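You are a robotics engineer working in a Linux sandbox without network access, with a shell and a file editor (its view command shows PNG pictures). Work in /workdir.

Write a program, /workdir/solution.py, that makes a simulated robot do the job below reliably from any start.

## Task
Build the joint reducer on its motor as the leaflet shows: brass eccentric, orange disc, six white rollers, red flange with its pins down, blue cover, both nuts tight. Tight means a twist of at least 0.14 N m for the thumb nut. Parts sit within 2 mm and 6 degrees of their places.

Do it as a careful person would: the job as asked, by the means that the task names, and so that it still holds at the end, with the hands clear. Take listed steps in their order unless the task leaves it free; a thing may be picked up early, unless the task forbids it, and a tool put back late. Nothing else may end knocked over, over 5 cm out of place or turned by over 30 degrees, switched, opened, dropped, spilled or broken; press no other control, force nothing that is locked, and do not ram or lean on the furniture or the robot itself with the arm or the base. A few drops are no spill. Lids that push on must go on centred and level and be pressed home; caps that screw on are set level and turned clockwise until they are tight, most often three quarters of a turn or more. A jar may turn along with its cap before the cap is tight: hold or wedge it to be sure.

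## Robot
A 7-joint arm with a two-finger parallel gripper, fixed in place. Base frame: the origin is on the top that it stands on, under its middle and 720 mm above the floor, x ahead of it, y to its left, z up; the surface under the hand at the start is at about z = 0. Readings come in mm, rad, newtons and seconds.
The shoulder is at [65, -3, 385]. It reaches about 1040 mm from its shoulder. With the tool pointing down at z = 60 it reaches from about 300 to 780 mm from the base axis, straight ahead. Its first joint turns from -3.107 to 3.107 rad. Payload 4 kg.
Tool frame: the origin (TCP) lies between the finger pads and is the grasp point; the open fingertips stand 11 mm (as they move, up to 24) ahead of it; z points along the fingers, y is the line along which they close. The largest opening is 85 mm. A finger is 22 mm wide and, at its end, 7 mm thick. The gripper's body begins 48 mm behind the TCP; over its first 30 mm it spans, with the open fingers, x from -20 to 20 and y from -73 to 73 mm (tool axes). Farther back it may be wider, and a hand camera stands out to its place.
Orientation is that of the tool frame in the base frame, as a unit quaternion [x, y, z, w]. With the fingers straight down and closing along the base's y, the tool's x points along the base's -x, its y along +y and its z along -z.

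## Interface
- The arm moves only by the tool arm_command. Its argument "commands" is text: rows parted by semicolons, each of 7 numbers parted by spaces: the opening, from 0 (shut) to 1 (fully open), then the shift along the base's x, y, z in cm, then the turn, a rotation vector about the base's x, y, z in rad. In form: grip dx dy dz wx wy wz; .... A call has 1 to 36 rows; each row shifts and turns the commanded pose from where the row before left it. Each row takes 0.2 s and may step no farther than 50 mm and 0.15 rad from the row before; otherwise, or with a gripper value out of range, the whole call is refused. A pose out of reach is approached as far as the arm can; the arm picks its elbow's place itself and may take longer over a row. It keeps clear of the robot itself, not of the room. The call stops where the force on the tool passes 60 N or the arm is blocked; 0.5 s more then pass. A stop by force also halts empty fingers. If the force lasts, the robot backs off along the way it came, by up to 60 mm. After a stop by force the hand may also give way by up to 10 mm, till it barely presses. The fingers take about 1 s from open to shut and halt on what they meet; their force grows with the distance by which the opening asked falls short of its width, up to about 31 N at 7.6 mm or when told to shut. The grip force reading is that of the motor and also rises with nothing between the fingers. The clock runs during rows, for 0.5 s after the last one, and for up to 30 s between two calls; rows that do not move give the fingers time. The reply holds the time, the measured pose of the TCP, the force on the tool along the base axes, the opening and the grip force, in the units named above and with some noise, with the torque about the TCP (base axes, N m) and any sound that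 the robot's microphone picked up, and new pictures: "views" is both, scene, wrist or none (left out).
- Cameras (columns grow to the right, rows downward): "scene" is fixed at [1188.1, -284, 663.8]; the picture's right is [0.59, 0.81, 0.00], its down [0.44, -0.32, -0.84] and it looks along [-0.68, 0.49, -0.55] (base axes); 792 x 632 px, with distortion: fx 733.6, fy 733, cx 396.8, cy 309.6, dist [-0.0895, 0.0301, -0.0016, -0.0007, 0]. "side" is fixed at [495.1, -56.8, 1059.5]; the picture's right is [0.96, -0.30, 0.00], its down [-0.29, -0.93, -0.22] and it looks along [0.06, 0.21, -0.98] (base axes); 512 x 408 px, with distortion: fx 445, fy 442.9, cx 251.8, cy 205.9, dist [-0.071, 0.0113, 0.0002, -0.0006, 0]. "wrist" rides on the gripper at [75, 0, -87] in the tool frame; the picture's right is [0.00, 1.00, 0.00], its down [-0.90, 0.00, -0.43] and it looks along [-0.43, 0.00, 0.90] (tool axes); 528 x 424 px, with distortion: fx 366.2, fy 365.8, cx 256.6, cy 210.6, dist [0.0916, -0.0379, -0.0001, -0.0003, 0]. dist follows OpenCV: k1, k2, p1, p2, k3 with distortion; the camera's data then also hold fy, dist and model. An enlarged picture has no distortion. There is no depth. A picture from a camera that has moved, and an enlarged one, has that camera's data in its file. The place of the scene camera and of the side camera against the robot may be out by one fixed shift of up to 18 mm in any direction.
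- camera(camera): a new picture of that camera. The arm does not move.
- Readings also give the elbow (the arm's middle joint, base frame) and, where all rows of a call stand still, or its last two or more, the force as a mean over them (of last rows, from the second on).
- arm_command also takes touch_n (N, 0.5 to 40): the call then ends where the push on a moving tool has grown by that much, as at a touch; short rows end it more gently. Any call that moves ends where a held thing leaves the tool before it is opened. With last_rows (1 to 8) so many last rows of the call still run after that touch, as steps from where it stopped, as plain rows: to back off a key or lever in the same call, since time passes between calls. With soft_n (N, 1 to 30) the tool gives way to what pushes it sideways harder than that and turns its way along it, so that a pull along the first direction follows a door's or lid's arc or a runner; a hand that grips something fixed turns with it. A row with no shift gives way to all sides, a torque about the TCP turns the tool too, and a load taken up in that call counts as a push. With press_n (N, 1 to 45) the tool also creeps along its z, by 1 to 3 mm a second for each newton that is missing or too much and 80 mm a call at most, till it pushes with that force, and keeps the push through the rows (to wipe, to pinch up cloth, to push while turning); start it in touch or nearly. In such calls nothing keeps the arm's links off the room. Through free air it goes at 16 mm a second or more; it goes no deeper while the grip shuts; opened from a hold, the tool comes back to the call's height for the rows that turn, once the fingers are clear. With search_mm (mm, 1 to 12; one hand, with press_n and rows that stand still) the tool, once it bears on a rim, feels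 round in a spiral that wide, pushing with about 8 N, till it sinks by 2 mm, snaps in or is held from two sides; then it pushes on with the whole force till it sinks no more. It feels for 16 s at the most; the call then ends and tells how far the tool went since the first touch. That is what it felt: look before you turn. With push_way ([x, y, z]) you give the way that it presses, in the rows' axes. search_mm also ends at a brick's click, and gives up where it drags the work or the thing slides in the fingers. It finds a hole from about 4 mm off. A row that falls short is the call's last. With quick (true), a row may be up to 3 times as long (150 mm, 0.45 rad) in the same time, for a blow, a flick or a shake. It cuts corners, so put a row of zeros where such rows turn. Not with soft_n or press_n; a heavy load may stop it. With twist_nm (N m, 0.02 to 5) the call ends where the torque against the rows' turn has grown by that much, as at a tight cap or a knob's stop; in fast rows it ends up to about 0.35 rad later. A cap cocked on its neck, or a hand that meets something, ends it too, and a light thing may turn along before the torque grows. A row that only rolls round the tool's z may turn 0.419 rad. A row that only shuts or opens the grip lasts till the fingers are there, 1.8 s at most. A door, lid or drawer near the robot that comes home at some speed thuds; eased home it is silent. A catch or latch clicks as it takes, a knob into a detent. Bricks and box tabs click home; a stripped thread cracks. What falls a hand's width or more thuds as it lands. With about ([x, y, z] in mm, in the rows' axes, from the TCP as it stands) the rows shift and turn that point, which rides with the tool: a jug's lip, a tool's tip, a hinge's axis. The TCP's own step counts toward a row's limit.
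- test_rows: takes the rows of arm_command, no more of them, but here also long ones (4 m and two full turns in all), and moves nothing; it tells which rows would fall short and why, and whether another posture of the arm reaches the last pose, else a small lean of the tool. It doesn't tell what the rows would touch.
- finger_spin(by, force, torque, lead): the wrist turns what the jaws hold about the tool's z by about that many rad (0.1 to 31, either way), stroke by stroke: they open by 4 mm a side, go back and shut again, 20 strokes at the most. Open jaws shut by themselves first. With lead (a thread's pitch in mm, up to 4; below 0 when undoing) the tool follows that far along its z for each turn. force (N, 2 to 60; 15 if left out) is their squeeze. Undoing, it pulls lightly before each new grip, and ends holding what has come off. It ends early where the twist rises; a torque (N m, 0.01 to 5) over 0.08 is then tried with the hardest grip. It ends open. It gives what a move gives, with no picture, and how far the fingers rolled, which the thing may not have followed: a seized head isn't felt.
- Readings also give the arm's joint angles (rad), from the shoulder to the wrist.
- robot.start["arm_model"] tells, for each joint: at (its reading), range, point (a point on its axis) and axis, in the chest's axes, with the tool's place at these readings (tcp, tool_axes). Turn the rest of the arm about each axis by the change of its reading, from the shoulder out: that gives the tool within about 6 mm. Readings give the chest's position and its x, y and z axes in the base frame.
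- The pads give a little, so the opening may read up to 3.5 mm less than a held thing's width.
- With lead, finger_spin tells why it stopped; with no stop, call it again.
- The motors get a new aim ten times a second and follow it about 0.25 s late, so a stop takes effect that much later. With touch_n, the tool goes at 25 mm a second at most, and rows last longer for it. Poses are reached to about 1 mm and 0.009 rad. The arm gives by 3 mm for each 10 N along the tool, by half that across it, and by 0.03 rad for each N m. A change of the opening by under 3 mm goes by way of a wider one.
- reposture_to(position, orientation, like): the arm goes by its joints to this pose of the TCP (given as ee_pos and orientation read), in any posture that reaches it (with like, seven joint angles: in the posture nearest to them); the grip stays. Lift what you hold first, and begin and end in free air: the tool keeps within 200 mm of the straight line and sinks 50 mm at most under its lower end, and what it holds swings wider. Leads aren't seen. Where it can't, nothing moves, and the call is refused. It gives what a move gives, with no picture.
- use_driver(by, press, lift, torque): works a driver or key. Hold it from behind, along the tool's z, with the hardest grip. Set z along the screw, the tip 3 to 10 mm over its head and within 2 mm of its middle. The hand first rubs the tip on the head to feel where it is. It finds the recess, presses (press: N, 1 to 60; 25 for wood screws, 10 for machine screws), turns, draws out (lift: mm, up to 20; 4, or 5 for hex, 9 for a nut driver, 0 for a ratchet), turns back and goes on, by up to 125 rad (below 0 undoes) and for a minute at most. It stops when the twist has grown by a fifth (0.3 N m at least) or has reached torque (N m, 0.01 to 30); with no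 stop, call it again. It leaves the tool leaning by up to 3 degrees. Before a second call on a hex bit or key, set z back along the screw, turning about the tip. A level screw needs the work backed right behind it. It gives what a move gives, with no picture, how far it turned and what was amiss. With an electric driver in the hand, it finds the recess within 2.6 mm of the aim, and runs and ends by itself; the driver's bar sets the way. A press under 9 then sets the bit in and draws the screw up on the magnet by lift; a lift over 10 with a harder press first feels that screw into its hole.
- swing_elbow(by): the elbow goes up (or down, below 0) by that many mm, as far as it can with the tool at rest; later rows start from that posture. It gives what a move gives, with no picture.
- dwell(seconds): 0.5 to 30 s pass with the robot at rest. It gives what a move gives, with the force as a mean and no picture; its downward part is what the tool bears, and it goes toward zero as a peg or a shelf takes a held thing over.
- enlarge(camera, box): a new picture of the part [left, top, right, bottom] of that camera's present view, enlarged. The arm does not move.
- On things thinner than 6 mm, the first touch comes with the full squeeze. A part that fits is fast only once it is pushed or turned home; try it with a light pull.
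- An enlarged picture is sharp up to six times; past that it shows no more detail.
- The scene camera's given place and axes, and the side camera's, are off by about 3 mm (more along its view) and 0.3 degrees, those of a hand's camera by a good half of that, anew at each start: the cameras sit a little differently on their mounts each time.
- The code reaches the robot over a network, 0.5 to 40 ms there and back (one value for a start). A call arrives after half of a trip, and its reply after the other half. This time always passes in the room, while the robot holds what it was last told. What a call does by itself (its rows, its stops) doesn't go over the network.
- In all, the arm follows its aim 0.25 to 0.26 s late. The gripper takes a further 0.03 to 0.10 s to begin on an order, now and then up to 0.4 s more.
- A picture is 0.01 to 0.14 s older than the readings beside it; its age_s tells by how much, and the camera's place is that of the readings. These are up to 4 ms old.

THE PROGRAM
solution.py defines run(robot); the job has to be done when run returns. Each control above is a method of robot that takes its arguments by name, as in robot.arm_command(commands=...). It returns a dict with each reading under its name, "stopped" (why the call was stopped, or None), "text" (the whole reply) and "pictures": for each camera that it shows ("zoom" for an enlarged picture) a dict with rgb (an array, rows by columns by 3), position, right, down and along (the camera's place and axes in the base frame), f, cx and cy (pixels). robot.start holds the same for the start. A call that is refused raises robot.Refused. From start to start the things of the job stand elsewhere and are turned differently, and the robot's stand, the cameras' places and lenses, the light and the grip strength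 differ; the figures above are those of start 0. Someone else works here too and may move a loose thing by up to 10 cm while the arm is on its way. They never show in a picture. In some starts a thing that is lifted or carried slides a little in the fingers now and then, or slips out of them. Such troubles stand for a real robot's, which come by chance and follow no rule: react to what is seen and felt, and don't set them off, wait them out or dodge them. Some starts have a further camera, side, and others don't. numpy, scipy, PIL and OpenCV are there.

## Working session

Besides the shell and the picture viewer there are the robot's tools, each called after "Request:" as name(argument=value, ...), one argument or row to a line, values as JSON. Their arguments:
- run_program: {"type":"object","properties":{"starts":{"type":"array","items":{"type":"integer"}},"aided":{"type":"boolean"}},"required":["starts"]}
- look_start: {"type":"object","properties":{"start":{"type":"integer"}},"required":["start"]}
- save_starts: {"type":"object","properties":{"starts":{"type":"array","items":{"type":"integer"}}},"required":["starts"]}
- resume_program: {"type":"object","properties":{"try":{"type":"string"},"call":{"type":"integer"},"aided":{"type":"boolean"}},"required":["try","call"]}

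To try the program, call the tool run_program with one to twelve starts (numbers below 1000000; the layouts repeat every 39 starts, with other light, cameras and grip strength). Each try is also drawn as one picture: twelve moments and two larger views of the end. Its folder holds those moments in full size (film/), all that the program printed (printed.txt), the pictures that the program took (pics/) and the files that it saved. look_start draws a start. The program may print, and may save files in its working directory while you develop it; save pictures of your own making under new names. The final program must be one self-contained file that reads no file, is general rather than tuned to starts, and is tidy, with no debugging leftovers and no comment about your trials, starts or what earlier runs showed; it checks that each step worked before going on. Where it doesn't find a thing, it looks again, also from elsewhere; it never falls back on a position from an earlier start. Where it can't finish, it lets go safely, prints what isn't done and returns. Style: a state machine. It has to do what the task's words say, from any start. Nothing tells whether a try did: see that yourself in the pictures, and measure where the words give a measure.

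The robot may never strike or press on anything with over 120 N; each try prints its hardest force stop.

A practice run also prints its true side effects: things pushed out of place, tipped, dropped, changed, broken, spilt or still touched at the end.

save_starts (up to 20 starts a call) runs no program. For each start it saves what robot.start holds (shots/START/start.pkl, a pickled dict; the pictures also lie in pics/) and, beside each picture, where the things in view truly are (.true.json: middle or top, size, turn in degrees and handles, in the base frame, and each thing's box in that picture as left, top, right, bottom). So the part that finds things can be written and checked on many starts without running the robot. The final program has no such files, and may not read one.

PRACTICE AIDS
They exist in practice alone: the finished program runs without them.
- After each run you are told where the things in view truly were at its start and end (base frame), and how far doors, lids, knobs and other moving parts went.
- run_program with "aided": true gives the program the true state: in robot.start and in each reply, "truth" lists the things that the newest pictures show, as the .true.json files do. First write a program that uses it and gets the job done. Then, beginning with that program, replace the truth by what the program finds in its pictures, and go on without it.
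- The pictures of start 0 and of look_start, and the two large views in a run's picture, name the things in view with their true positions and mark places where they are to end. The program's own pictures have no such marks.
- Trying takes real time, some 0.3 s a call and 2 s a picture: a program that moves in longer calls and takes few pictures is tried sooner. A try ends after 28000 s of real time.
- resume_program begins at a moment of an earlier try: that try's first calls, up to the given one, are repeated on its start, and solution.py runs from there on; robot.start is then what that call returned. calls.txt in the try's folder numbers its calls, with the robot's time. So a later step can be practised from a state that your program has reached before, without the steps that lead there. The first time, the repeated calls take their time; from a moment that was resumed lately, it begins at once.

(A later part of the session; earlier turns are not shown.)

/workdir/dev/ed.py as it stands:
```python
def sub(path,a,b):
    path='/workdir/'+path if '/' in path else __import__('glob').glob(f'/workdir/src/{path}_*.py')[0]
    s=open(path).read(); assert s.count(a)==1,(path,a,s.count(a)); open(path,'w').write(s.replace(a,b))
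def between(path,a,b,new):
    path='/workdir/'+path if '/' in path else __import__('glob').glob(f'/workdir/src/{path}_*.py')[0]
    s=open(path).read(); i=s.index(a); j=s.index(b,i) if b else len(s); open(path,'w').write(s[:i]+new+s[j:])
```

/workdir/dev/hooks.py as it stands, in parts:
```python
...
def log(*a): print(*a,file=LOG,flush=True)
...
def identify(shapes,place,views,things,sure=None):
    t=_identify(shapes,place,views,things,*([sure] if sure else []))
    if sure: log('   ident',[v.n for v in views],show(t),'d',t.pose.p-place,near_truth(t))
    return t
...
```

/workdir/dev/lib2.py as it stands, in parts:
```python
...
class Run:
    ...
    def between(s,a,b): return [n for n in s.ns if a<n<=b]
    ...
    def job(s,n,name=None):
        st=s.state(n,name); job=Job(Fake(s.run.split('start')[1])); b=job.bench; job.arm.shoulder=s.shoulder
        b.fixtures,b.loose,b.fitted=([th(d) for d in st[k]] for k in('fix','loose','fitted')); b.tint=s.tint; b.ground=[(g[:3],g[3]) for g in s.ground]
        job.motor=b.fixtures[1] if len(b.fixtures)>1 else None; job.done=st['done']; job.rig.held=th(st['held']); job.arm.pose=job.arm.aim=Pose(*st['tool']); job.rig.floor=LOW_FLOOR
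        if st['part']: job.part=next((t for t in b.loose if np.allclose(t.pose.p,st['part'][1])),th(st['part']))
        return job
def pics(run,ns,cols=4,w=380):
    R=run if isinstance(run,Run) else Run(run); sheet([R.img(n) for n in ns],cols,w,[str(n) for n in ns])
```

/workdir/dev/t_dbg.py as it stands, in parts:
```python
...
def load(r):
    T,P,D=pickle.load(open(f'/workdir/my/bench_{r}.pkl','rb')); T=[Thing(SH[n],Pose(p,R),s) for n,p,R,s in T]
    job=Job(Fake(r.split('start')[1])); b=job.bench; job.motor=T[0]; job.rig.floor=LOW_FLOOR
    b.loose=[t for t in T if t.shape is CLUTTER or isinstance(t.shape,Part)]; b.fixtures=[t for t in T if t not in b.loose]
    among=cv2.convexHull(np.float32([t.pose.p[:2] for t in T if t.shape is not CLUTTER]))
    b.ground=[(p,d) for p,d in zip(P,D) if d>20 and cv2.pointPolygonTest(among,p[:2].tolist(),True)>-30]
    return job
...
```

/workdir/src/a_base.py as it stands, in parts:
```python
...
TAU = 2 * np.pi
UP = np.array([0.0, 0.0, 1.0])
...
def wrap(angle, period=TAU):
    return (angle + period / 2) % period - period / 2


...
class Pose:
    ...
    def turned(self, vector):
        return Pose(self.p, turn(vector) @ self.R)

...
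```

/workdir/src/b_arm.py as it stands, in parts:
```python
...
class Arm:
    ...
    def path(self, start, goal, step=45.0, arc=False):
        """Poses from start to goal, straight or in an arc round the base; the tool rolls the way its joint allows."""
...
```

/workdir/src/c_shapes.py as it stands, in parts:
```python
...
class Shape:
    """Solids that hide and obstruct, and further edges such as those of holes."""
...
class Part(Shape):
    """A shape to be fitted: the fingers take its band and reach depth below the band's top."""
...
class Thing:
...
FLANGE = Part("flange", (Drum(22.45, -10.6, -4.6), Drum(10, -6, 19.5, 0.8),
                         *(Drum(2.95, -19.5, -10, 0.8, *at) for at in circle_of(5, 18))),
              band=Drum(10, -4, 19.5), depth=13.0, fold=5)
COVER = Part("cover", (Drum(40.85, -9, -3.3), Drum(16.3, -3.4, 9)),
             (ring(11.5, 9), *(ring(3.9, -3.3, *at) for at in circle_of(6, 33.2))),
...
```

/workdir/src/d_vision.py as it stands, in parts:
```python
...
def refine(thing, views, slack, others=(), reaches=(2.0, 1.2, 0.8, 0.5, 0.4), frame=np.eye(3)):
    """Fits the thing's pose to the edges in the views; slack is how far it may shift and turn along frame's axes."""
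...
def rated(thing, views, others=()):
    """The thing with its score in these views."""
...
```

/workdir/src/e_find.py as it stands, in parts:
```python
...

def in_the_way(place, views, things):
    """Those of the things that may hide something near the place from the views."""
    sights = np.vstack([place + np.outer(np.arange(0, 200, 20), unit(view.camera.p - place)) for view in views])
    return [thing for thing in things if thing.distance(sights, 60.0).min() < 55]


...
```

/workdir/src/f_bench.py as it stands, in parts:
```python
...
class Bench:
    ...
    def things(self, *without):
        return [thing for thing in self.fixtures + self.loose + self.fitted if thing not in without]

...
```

View /workdir/my/a.png

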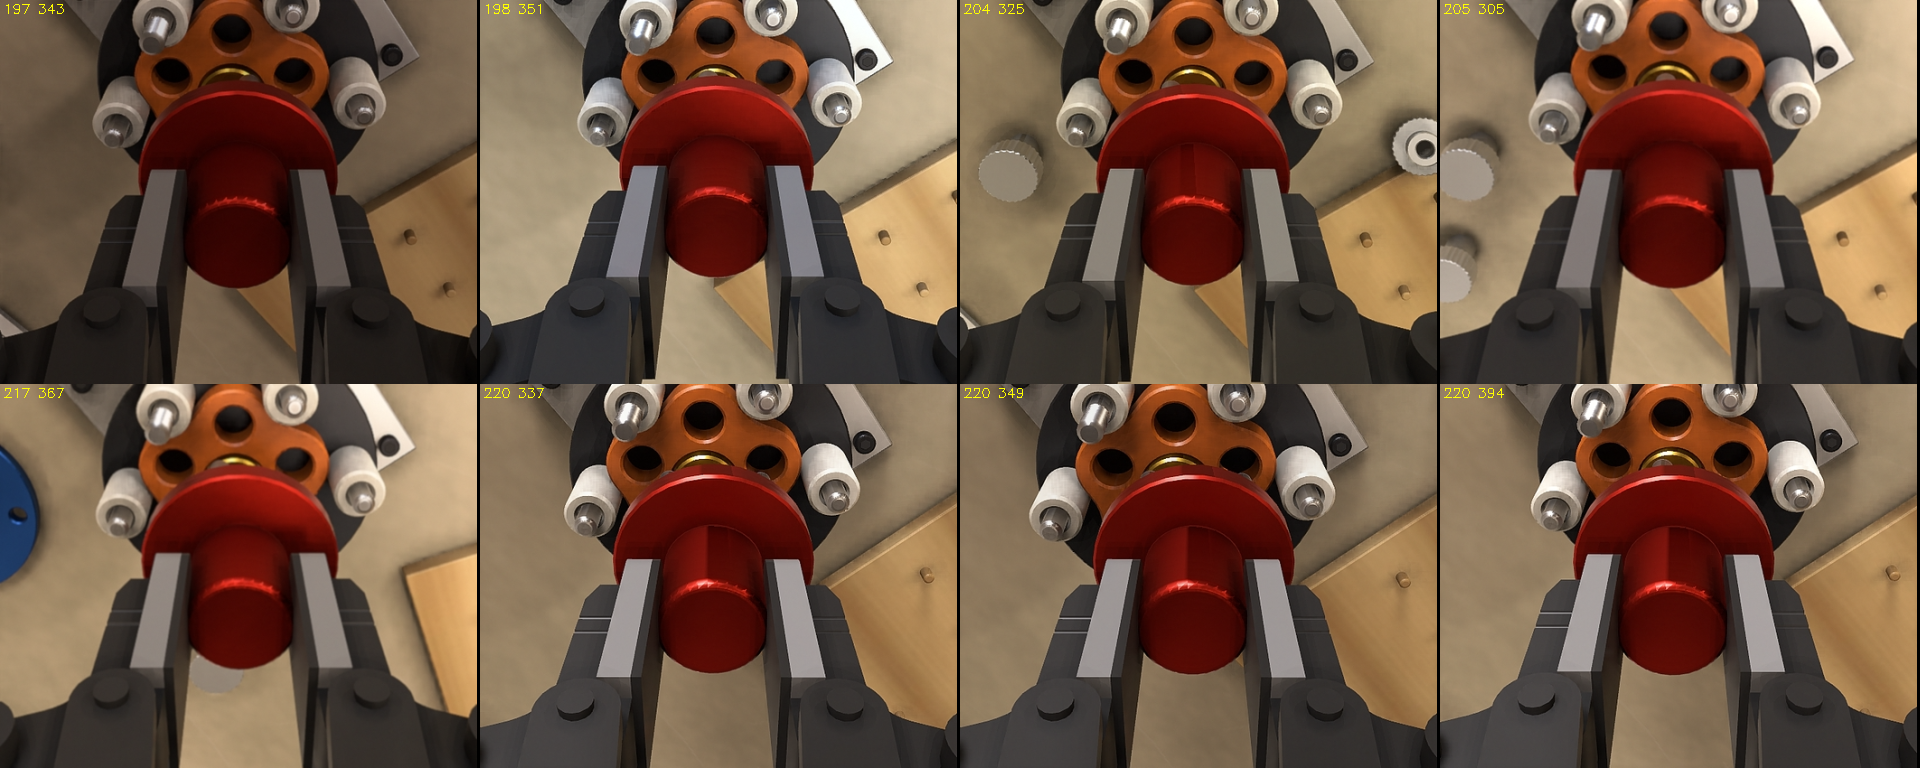

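```bash
cd /workdir/dev; export OMP_NUM_THREADS=1 OPENBLAS_NUM_THREADS=1; python3 - <<'E'
from ed import *
sub('c','''COVER = Part("cover"''','''FLANGE_PINS = Shape("pins", FLANGE.solids[::-1], outlined=5)
COVER = Part("cover"''')
sub('e','''def in_the_way(''','''def pins_turn(flange, view, others):
    """The yaw of an upright flange as told by its pins in a view from low down, or None where they do not show well."""
    pose = refine(flange, [view], (1.5, 1.5, 1.5, 0, 0, 0), others).pose
    turns = np.arange(36) * TAU / 36 / FLANGE.fold
    fits = [rated(Thing(FLANGE_PINS, pose.turned(UP * angle)), [view], others) for angle in turns]
    scores = ndimage.gaussian_filter1d([fit.score for fit in fits], 0.7, mode="wrap")
    rival = scores[abs(wrap(turns - turns[scores.argmax()], TAU / FLANGE.fold)) > 0.2].max()
    if scores.max() < rival + 0.12:
        return None
    return refine(Thing(FLANGE, fits[scores.argmax()].pose), [view], (0.5, 0.5, 0.5, 0, 0, 0.05), others, (0.6, 0.4, 0.3)).pose.yaw


def in_the_way(''')
E
cat > t_fl2.py <<'E'
from lib2 import *
import ast
for run in sorted(os.path.basename(f) for f in glob.glob('/workdir/runs/019_*')):
    R=Run(run); FL=ast.literal_eval([l for l in open(f'/workdir/runs/{run}/log.txt') if l.startswith('FL')][0][3:].strip())
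    if len(FL)<2 or run.endswith('32'): continue
    st=R.states[-1]; job=R.job(st['n']); others=job.bench.things()
    top=R[FL[0][2]]; tr=[t for t in top.truth if t['name']=='output flange'][0]; true=np.radians(tr['yaw']+36)
    part=identify((FLANGE,),np.array(tr['centre']),[top,R[FL[1][2]]],others,.55)
    ys=[pins_turn(part,R[b],others) for sl,h,a,b in FL[1:]]
    print(run,[y and round(np.degrees(wrap(y-true,TAU/5)),1) for y in ys])
E
python3 t_fl2.py; cat t_ecc.py t_yaw.py t_ins.py; python3 t_yaw.py 018
```

```text
019_start16 [np.float64(1.0), np.float64(0.6), np.float64(1.3), np.float64(1.4)]
019_start201 [np.float64(1.3), np.float64(1.6), np.float64(-0.7), np.float64(1.6)]
019_start205 [np.float64(-1.1), np.float64(1.2), np.float64(1.1), np.float64(-0.4)]
019_start215 [np.float64(0.3), np.float64(-1.5), np.float64(-0.0), np.float64(1.9)]
019_start217 [np.float64(-1.8), np.float64(0.9), np.float64(0.7), np.float64(0.6)]
019_start219 [np.float64(-2.3), np.float64(0.7), np.float64(0.7), np.float64(0.7)]
from lib2 import *
o=[]
for run in sorted(os.path.basename(f) for f in glob.glob('/workdir/runs/01[68]_*')):
    if not os.path.exists(f'/workdir/runs/{run}/views.pkl'): continue
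    R=Run(run)
    for a in R.states:
        if a['state']=='verify' and a['done'] in(1,):
            job=R.job(a['n'],'verify'); v=R[R.between(a['n'],a['n']+4)[0]]; m=job.motor; my=round(np.degrees(m.pose.yaw)/15)*15+180
            tr=[(t['yaw']-my+180)%360-180 for t in v.truth if t['name']=='brass eccentric']
            e=job.bench.fitted[0]; others=job.bench.things(e)
            fits=[refine(Thing(ECCENTRIC,m.pose@Pose(np.zeros(3),turn_z(y))@Pose(np.array([-THROW,0,78]))),[v],(.7,.7,.5,0,0,.1),others,reaches=(1.2,.8,.5,.4,.3)) for y in (-.25,-.12,0,.12,.25)]
            sh=refine(Thing(SHAFT_END,m.pose),[v],(.7,.7,0,0,0,0),reaches=(.8,.5,.4,.3)); b=best(fits)
            print(run[4:],tr,[(round(np.degrees(wrap(f.pose.yaw-m.pose.yaw))),round(f.score*100)) for f in fits],'rel',np.degrees(-(m.pose.R.T@(b.pose.p-sh.pose.p))[1]/2.5).round(1),round(sh.score,2))
from lib2 import *
for run in sorted(os.path.basename(f) for a in sys.argv[1:] for f in glob.glob(f'/workdir/runs/{a}*')):
    if not os.path.exists(f'/workdir/runs/{run}/views.pkl'): continue
    R=Run(run)
    if len(R.states[-1]['fix'])<2: continue
    m=th(R.states[-1]['fix'][1]); my=round(np.degrees(m.pose.yaw)/15)*15+180; out=[]
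    for name,k0,per in (('brass eccentric',0,360),('lobed disc',1,72),('output flange',8,72)):
        last=None; o=[]
        for r in R.recs:
            st=R.state(r['n']-1)
            if st['done']<k0 or (st['done']==k0 and st['state'] not in('carry','insert','verify')): continue
            for t in r['truth']:
                if t['name']==name:
                    k=(t['yaw']-my+per/2)%per-per/2
                    if last is None or abs(k-last)>.9: o.append(f"{st['done']}{st['state'][:1]}:{k:.0f}"); last=k
        out.append(name.split()[1][:3]+' '+' '.join(o))
    L=open(f'/workdir/runs/{run}/log.txt').read().split('\n')
    ins=[(m.pose.R.T@np.array(l[l.index('s [')+3:-1].split(),float)).round(1).tolist()+['S']*('search_mm' in L[i-1]) for i,l in enumerate(L) if '[1] insert' in l and '!!!' not in l]
    print(run[4:],' | '.join(out),ins)
from lib2 import *
np.set_printoptions(precision=1)
for run in sys.argv[1:]:
    R=Run(run); T={t[0]:t for t in pickle.load(open(f'/workdir/runs/{run}/trace.pkl','rb'))}; L=open(f'/workdir/runs/{run}/log.txt').read().split('\n')
    for l in [l for l in L if ' insert ' in l and '!!!' not in l][:6]:
        a,b=map(int,l.split()[0].split('-')); end=np.array(l[l.index('s [')+3:-1].split(),float); goal=np.array(T[b][1])-end
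        B=turn_z(azimuth(goal-R.shoulder))
        cmd=lambda c:np.sum([np.array(r.split(),float)[1:4] for r in c.split(';')],0)*10 if c else np.zeros(3)
        print(l.split()[1],' '.join(f"{(B.T@cmd(T[n][5]))[:2]}>{B.T@(np.array(T[n][1])-goal)}".replace('[ ','[').replace('  ',' ') for n in range(a+1,b+1) if n in T))
start197 ecc 0c:0 1v:10 8v:7 | dis 1c:0 1v:1 6v:0 8v:-7 | fla 8c:-8 [[0.7, -0.8, -1.0, 'S']]
start198 ecc 0c:1 1v:-2 | dis 1c:0 8v:3 | fla 8c:7 [[0.2, 0.5, 0.0]]
start202 ecc 0c:1 0v:0 1v:12 | dis 1c:0 | fla  [[1.4, 0.0, -0.2, 'S']]
start204 ecc 0c:0 0v:1 1v:5 8v:7 | dis 1c:0 6v:-1 8v:10 | fla 8c:18 8v:13 [[0.3, 0.0, 0.5]]
start205 ecc 0c:0 8v:2 | dis 1c:0 8v:6 | fla 8c:7 8v:8 [[0.1, -0.2, 0.6]]
start217 ecc 0c:2 6v:3 8v:5 | dis 1c:0 1v:1 2v:0 8v:10 | fla 8c:15 8v:14 9v:13 [[-0.1, 0.6, -2.3]]
start219 ecc 0c:-1 1v:5 | dis 1c:0 6v:-1 | fla  [[0.0, -0.7, 0.1]]
start220 ecc 0c:1 1v:5 8s:6 | dis 1c:0 8c:1 8v:4 | fla 8c:35 8c:9 9v:8 [[-0.1, -0.7, 0.8]]
start221 ecc 0c:1 1v:6 8v:18 | dis 1c:0 8v:-12 | fla 8c:-21 8v:-17 9v:-16 [[0.5, -0.6, 0.3]]
start231 ecc 0c:1 8v:2 | dis 1c:0 8v:-10 | fla 8c:-16 8v:-14 [[-0.1, 0.6, 0.9]]
```

```bash
cd /workdir/dev; export OMP_NUM_THREADS=1 OPENBLAS_NUM_THREADS=1; ls ../runs/018_start221 | head -20; python3 t_ecc.py; cd ..; python3 dev/digest.py 018_start202 018_start219 018_start220 018_start215 | cut -c1-200
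```

```text
calls.txt
film
film.png
log.txt
pics
printed.txt
solution.py
trace.pkl
views.pkl
start0 [1.0] [(-15, 53), (0, 60), (1, 60), (2, 60), (2, 60)] rel -0.6 0.63
start27 [0.0] [(-1, 63), (-1, 63), (0, 63), (1, 63), (1, 63)] rel 1.8 0.64
start5 [1.0] [(-13, 51), (1, 57), (1, 57), (2, 57), (2, 57)] rel 1.2 0.57
start6 [3.0] [(2, 60), (2, 59), (3, 59), (4, 59), (4, 59)] rel -1.5 0.57
start197 [10.0] [(-6, 52), (-2, 53), (9, 59), (10, 60), (10, 60)] rel 11.1 0.56
start198 [-2.0] [(-3, 59), (-3, 60), (-2, 60), (-2, 60), (9, 56)] rel -5.4 0.56
start202 [12.0] [(-12, 47), (-7, 49), (11, 60), (11, 60), (12, 60)] rel 10.0 0.56
start204 [5.0] [(-8, 52), (5, 58), (5, 58), (6, 58), (6, 58)] rel 3.0 0.55
start205 [0.0] [(-12, 53), (-1, 58), (0, 58), (0, 58), (1, 58)] rel 5.6 0.55
start217 [2.0] [(-3, 58), (1, 58), (2, 58), (4, 58), (5, 59)] rel 0.6 0.6
start219 [5.0] [(-11, 54), (3, 62), (4, 61), (4, 61), (5, 60)] rel 5.6 0.57
start220 [5.0] [(-11, 51), (4, 58), (4, 59), (5, 59), (5, 59)] rel 9.1 0.58
start221 [6.0] [(2, 59), (3, 59), (4, 60), (5, 59), (6, 59)] rel 8.1 0.53
start231 [1.0] [(-2, 58), (-1, 58), (0, 58), (1, 58), (3, 58)] rel -0.6 0.53
## 018_start202
   stock + roll[526 296   9]t65s55  -
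   stock +   - roll[526 296   9]t65s55
   147-155 [4] pick 0s !!! Trouble: the fingers did not get the roller
   156-161 [4] inspect 2s !!! Trouble: there is no roller where one was seen
   stock + roll[602 376  10]t0s79  -
   stock +   - roll[132 308  12]t59s54
   ident e78 d77 r67 r69 r73 r3 r64 r74 r64 r72 r69 r70 r71 r74 r71 r73 r64 r74 r71 r71 | held min 0.50 | ver 78 74 62 65 64 | spin  | srch 60:it sank and bear 86:it sank and bear
## 018_start215
   UNTWIST [-492.8  236.8  322.4] [-3.1  1.1  1.5  1.  -1.1  1.8  0.6]
   0-5 [0] find_motor 1s !!! Refused: it found no way there; nothing moved
   UNTWIST [-495.1  237.6  332.5] [-3.1  1.1  1.7  1.  -1.3  1.9  0.6]
   5-9 [0] find_motor 1s !!! Refused: it found no way there; nothing moved
   UNTWIST [-497.2  239.8  339.1] [-3.1  1.1  1.7  1.  -1.2  1.9  0.6]
   9-13 [0] find_motor 1s !!! Refused: it found no way there; nothing moved
   UNTWIST [-499.9  240.4  349.8] [-3.1  1.1  1.7  1.  -1.2  1.8  0.6]
   13-17 [0] find_motor 1s !!! Refused: it found no way there; nothing moved
   UNTWIST [-502.4  247.7  354.8] [-3.1  1.1  1.7  1.  -1.3  1.8  0.6]
   17-21 [0] find_motor 1s !!! Refused: it found no way there; nothing moved
   UNTWIST [-505.5  255.1  361.3] [-3.1  1.1  1.6  1.  -1.2  1.8  0.6]
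   21-25 [0] find_motor 1s !!! Refused: it found no way there; nothing moved
   UNTWIST [-508.7  262.1  364.3] [-3.1  1.1  1.7  1.  -1.3  1.8  0.6]
   25-29 [0] find_motor 1s !!! Refused: it found no way there; nothing moved
   UNTWIST [-511.7  264.1  371.8] [-3.1  1.1  1.7  1.  -1.2  1.8  0.6]
   29-32 [0] find_motor 1s !!! Refused: it found no way there; nothing moved
   UNTWIST [-512.7  261.9  380.4] [-3.1  1.1  1.7  1.  -1.2  1.8  0.6]
   32-35 [0] find_motor 1s !!! Refused: it found no way there; nothing moved
   UNTWIST [-513.9  264.7  380.4] [-3.1  1.1  1.7  1.  -1.2  1.8  0.6]
   35-38 [0] find_motor 1s !!! Refused: it found no way there; nothing moved
   UNTWIST [-515.6  267.1  380.2] [-3.1  1.1  1.7  0.9 -1.2  1.8  0.6]
   38-41 [0] find_motor 1s !!! Refused: it found no way there; nothing moved
   UNTWIST [-514.9  266.5  379.1] [-3.1  1.1  1.7  1.  -1.2  1.8  0.6]
   41-44 [0] park 0s !!! Refused: it found no way there; nothing moved
   UNTWIST [-515.5  266.8  380.1] [-3.1  1.   1.6  1.  -1.1  1.7  0.6]
   44-47 [0] park 0s !!! Refused: it found no way there; nothing moved
   UNTWIST [-515.1  265.6  379.2] [-3.1  1.   1.6  1.  -1.1  1.7  0.6]
   47-50 [0] park 0s !!! Refused: it found no way there; nothing moved
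   UNTWIST [-514.7  264.9  379. ] [-3.1  1.   1.6  1.  -1.1  1.7  0.6]
   50-53 [0] park 0s !!! Refused: it found no way there; nothing moved
   UNTWIST [-515.3  263.   380.1] [-3.1  1.   1.6  1.  -1.1  1.7  0.6]
   53-56 [0] park 0s !!! Refused: it found no way there; nothing moved
   ident  | held min 0.00 | ver  | spin  | srch 
## 018_start219
   12-32 [0] survey 2s !!! Trouble: there is no free way for the hand
   32-32 [0] survey 2s !!! Trouble: the bench could not be looked over
   stock + cove[ 751 -367    6]t180s86 flan[ 656 -161   18]t0s73 disc[ 643 -283   23]t0s91 ecce[ 512 -271    6]t0s78 roll[ 547 -377   10]t0s77 roll[ 613 
   252-253 [6] carry 1s !!! Dropped: the part slipped out of the fingers
   stock + roll[ 530 -234   10]t0s79  -
   282-287 [7] inspect 2s !!! Trouble: there is no roller where one was seen
   stock + nut[267 129  19]t118s48 roll[240 111  11]t62s74  -
   291-295 [7] inspect 3s !!! Trouble: there is no roller where one was seen
   300-304 [7] inspect 4s !!! Trouble: there is no roller where one was seen
   stock + roll[ 44 328  10]t75s55 roll[130 176   7]t95s66 roll[109 213   9]t88s68 roll[ 82 241  11]t79s67 roll[212 156  10]t69s53 roll[170 151  10]t72s5
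   308-312 [7] inspect 3s !!! Trouble: there is no roller where one was seen
   stock + disc[136 136  25]t54s57 ecce[-37 267  11]t50s63 roll[129 186  12]t60s62 nut[158 158  11]t72s43  - nut[267 129  19]t118s48 roll[170 151  10]t72
   316-320 [7] inspect 3s !!! Trouble: there is no roller where one was seen
   stock + roll[-57 322  11]t74s53 roll[  6 360  10]t72s47 roll[111 210   9]t83s69 roll[136 178  13]t59s63  - roll[129 186  12]t60s62 nut[158 158  11]t72
   324-328 [7] inspect 3s !!! Trouble: there is no roller where one was seen
   stock + nut[103 217  12]t70s46 nut[163 154  19]t121s42 roll[ 49 211  12]t58s66  - disc[136 136  25]t54s57 roll[111 210   9]t83s69
   332-336 [7] inspect 3s !!! Trouble: there is no roller where one was seen
   UNTWIST [ 89.  238.3 220.5] [ 0.1  0.8 -1.5  2.4  0.7  0.8  1. ]
   336-339 [7] search 0s !!! Refused: it found no way there; nothing moved
   339-343 [7] inspect 3s !!! Trouble: there is no roller where one was seen
   stock + roll[-61 319   8]t91s43 roll[118 214  15]t57s60 roll[ 62 208   9]t70s64  - roll[-57 322  11]t74s53 nut[103 217  12]t70s46
   347-351 [7] inspect 3s !!! Trouble: there is no roller where one was seen
   stock + roll[ 62 207  12]t58s53 nut[ 49 189  12]t73s41  - nut[163 154  19]t121s42
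   356-360 [7] inspect 4s !!! Trouble: there is no roller where one was seen
   ident e81 d84 r58 r63 r63 r73 r68 r65 r75 n27 r42 r26 n27 r20 r39 r37 r27 n25 r37 | held min 0.49 | ver 72 71 68 65 68 64 68 | spin  | srch 
## 018_start220
   stock + ecce[ 131 -117    9]t91s46  -
   337-344 [8] insert 0s !!! Trouble: the flange does not go home
   349-360 [8] insert 0s !!! Trouble: the flange does not go home
   483-484 [11] pick 1s !!! Trouble: there is no free way for the hand
   490-491 [11] pick 1s !!! Trouble: there is no free way for the hand
   497-498 [11] pick 1s !!! Trouble: there is no free way for the hand
   504-505 [11] pick 1s !!! Trouble: there is no free way for the hand
   511-512 [11] pick 1s !!! Trouble: there is no free way for the hand
   518-519 [11] pick 1s !!! Trouble: there is no free way for the hand
   525-526 [11] pick 0s !!! Trouble: there is no free way for the hand
   532-533 [11] pick 0s !!! Trouble: there is no free way for the hand
   539-540 [11] pick 0s !!! Trouble: there is no free way for the hand
   546-547 [11] pick 0s !!! Trouble: there is no free way for the hand
   553-554 [11] pick 1s !!! Trouble: there is no free way for the hand
   554-554 [11] park 0s !!! Trouble: there is no free way for the hand
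   554-554 [11] park 0s !!! Trouble: there is no free way for the hand
   554-554 [11] park 0s !!! Trouble: there is no free way for the hand
   554-554 [11] park 0s !!! Trouble: there is no free way for the hand
   554-554 [11] park 0s !!! Trouble: there is no free way for the hand
   ident e73 e76 e82 d79 d81 r71 r73 r70 r72 r73 r75 r73 f67 f68 c80 c78 n54 n51 n51 n50 n51 n50 n51 n52 n50 n51 n52 n51 | held min 0.49 | ver 73 70 66 66 63 63 62 64 63 69 55 | spin 15.0 15.7 6.51! |
```

```bash
cd /workdir; grep -n "stock\|choose\|survey\|search" runs/018_start219/log.txt | cut -c1-420 | head -40; python3 - <<'E'
import json,glob
d=json.load(open(glob.glob('/workdir/shots/24/pics/*scene.true.json')[0]))
d=d if isinstance(d,list) else d.get('things',d)
for t in d: print(t['name'],t.get('centre') or t.get('top'),t.get('size'),t.get('tilt'))
E
```

```text
3:12-32 [0] survey 2s !!! Trouble: there is no free way for the hand
5:32-32 [0] choose 0s 
6:32-32 [0] survey 2s !!! Trouble: the bench could not be looked over
8:32-32 [0] choose 0s 
9:   stock + cove[ 751 -367    6]t180s86 flan[ 656 -161   18]t0s73 disc[ 643 -283   23]t0s91 ecce[ 512 -271    6]t0s78 roll[ 547 -377   10]t0s77 roll[ 613 -118   10]t0s81 roll[571 -90   9]t0s81 roll[ 395 -279   11]t0s73 nut[211 -94  13]t0s53 nut[552 -30  14]t0s65 roll[406 -47  19]t0s63 clut[1037 -469    0] roll[ 297 -211   10]t0s51 clut[  97 -746    0] roll[130 190   8]t68s61 roll[239 114  11]t64s69 nut[103 219  11]t
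10:32-62 [0] survey 30s moto[ 481 -191    0]t0s100 leaf[267 344   0]t0s66 leaf[620 -38   0]t0s56 peg [372 -67   0]t0s78 disc[ 615 -298    0]t0s81 ground2955
11:62-62 [0] choose 0s ecce[ 512 -271    6]t0s78
22:85-85 [1] choose 0s disc[ 643 -283   23]t0s91
34:114-114 [2] choose 0s roll[ 395 -279   11]t0s73
45:139-139 [3] choose 0s roll[406 -47  19]t0s63
64:186-186 [4] choose 0s roll[571 -90   9]t0s81
75:212-212 [5] choose 0s roll[ 613 -117   10]t0s81
86:235-235 [6] choose 0s roll[ 548 -378   10]t0s77
95:   stock + roll[ 530 -234   10]t0s79  - 
96:253-258 [6] search 2s 
97:258-258 [6] choose 0s roll[ 530 -234   10]t0s79
108:282-282 [7] choose 0s roll[239 114  11]t64s69
112:   stock + nut[267 129  19]t118s48 roll[240 111  11]t62s74  - 
113:287-291 [7] search 4s 
114:291-291 [7] choose 0s roll[240 111  11]t62s74
118:295-300 [7] search 1s 
119:300-300 [7] choose 0s roll[130 190   8]t68s61
123:   stock + roll[ 44 328  10]t75s55 roll[130 176   7]t95s66 roll[109 213   9]t88s68 roll[ 82 241  11]t79s67 roll[212 156  10]t69s53 roll[170 151  10]t72s57 clut[ 83 293   0]  - nut[103 219  11]t67s55
124:304-308 [7] search 14s 
125:308-308 [7] choose 0s roll[130 176   7]t95s66
129:   stock + disc[136 136  25]t54s57 ecce[-37 267  11]t50s63 roll[129 186  12]t60s62 nut[158 158  11]t72s43  - nut[267 129  19]t118s48 roll[170 151  10]t72s57
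130:312-316 [7] search 7s 
131:316-316 [7] choose 0s roll[109 213   9]t88s68
135:   stock + roll[-57 322  11]t74s53 roll[  6 360  10]t72s47 roll[111 210   9]t83s69 roll[136 178  13]t59s63  - roll[129 186  12]t60s62 nut[158 158  11]t72s43
136:320-324 [7] search 10s 
137:324-324 [7] choose 0s roll[136 178  13]t59s63
141:   stock + nut[103 217  12]t70s46 nut[163 154  19]t121s42 roll[ 49 211  12]t58s66  - disc[136 136  25]t54s57 roll[111 210   9]t83s69
142:328-332 [7] search 8s 
143:332-332 [7] choose 0s roll[ 82 241  11]t79s67
148:336-339 [7] search 0s !!! Refused: it found no way there; nothing moved
150:339-339 [7] choose 0s roll[ 49 211  12]t58s66
154:   stock + roll[-61 319   8]t91s43 roll[118 214  15]t57s60 roll[ 62 208   9]t70s64  - roll[-57 322  11]t74s53 nut[103 217  12]t70s46
155:343-347 [7] search 10s 
156:347-347 [7] choose 0s roll[ 62 208   9]t70s64
160:   stock + roll[ 62 207  12]t58s53 nut[ 49 189  12]t73s41  - nut[163 154  19]t121s42
brass eccentric [512.0, -272.0, 6.0] [18.0, 18.0, 12.0] 0
lobed disc [642.0, -281.0, 22.0] [53.0, 54.0, 10.0] 0
ring roller [395.0, -279.0, 10.0] [14.0, 13.0, 20.0] 0
ring roller [406.0, -48.0, 19.0] [14.0, 13.0, 20.0] 0
ring roller [570.0, -91.0, 10.0] [14.0, 13.0, 20.0] 0
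ring roller [298.0, -212.0, 10.0] [14.0, 13.0, 20.0] 0
ring roller [548.0, -378.0, 10.0] [14.0, 13.0, 20.0] 0
ring roller [612.0, -118.0, 10.0] [14.0, 13.0, 20.0] 0
output flange [655.0, -162.0, 20.0] [45.0, 43.0, 39.0] 0
reducer cover [752.0, -365.0, 9.0] [82.0, 81.0, 18.0] 0
thumb nut [551.0, -30.0, 13.0] [25.0, 25.0, 26.0] 0
thumb nut [213.0, -94.0, 13.0] [25.0, 25.0, 26.0] 0
```

```bash
cd /workdir/dev; export OMP_NUM_THREADS=1 OPENBLAS_NUM_THREADS=1; python3 - <<'E'
from lib2 import *
R=Run('018_start219'); ns=R.between(282,312)+R.between(339,343); print(ns); pics(R,ns[:16],4,400)
E
```

```text
[285, 287, 289, 290, 291, 293, 295, 298, 299, 300, 302, 304, 306, 307, 308, 310, 312, 341, 343]
```

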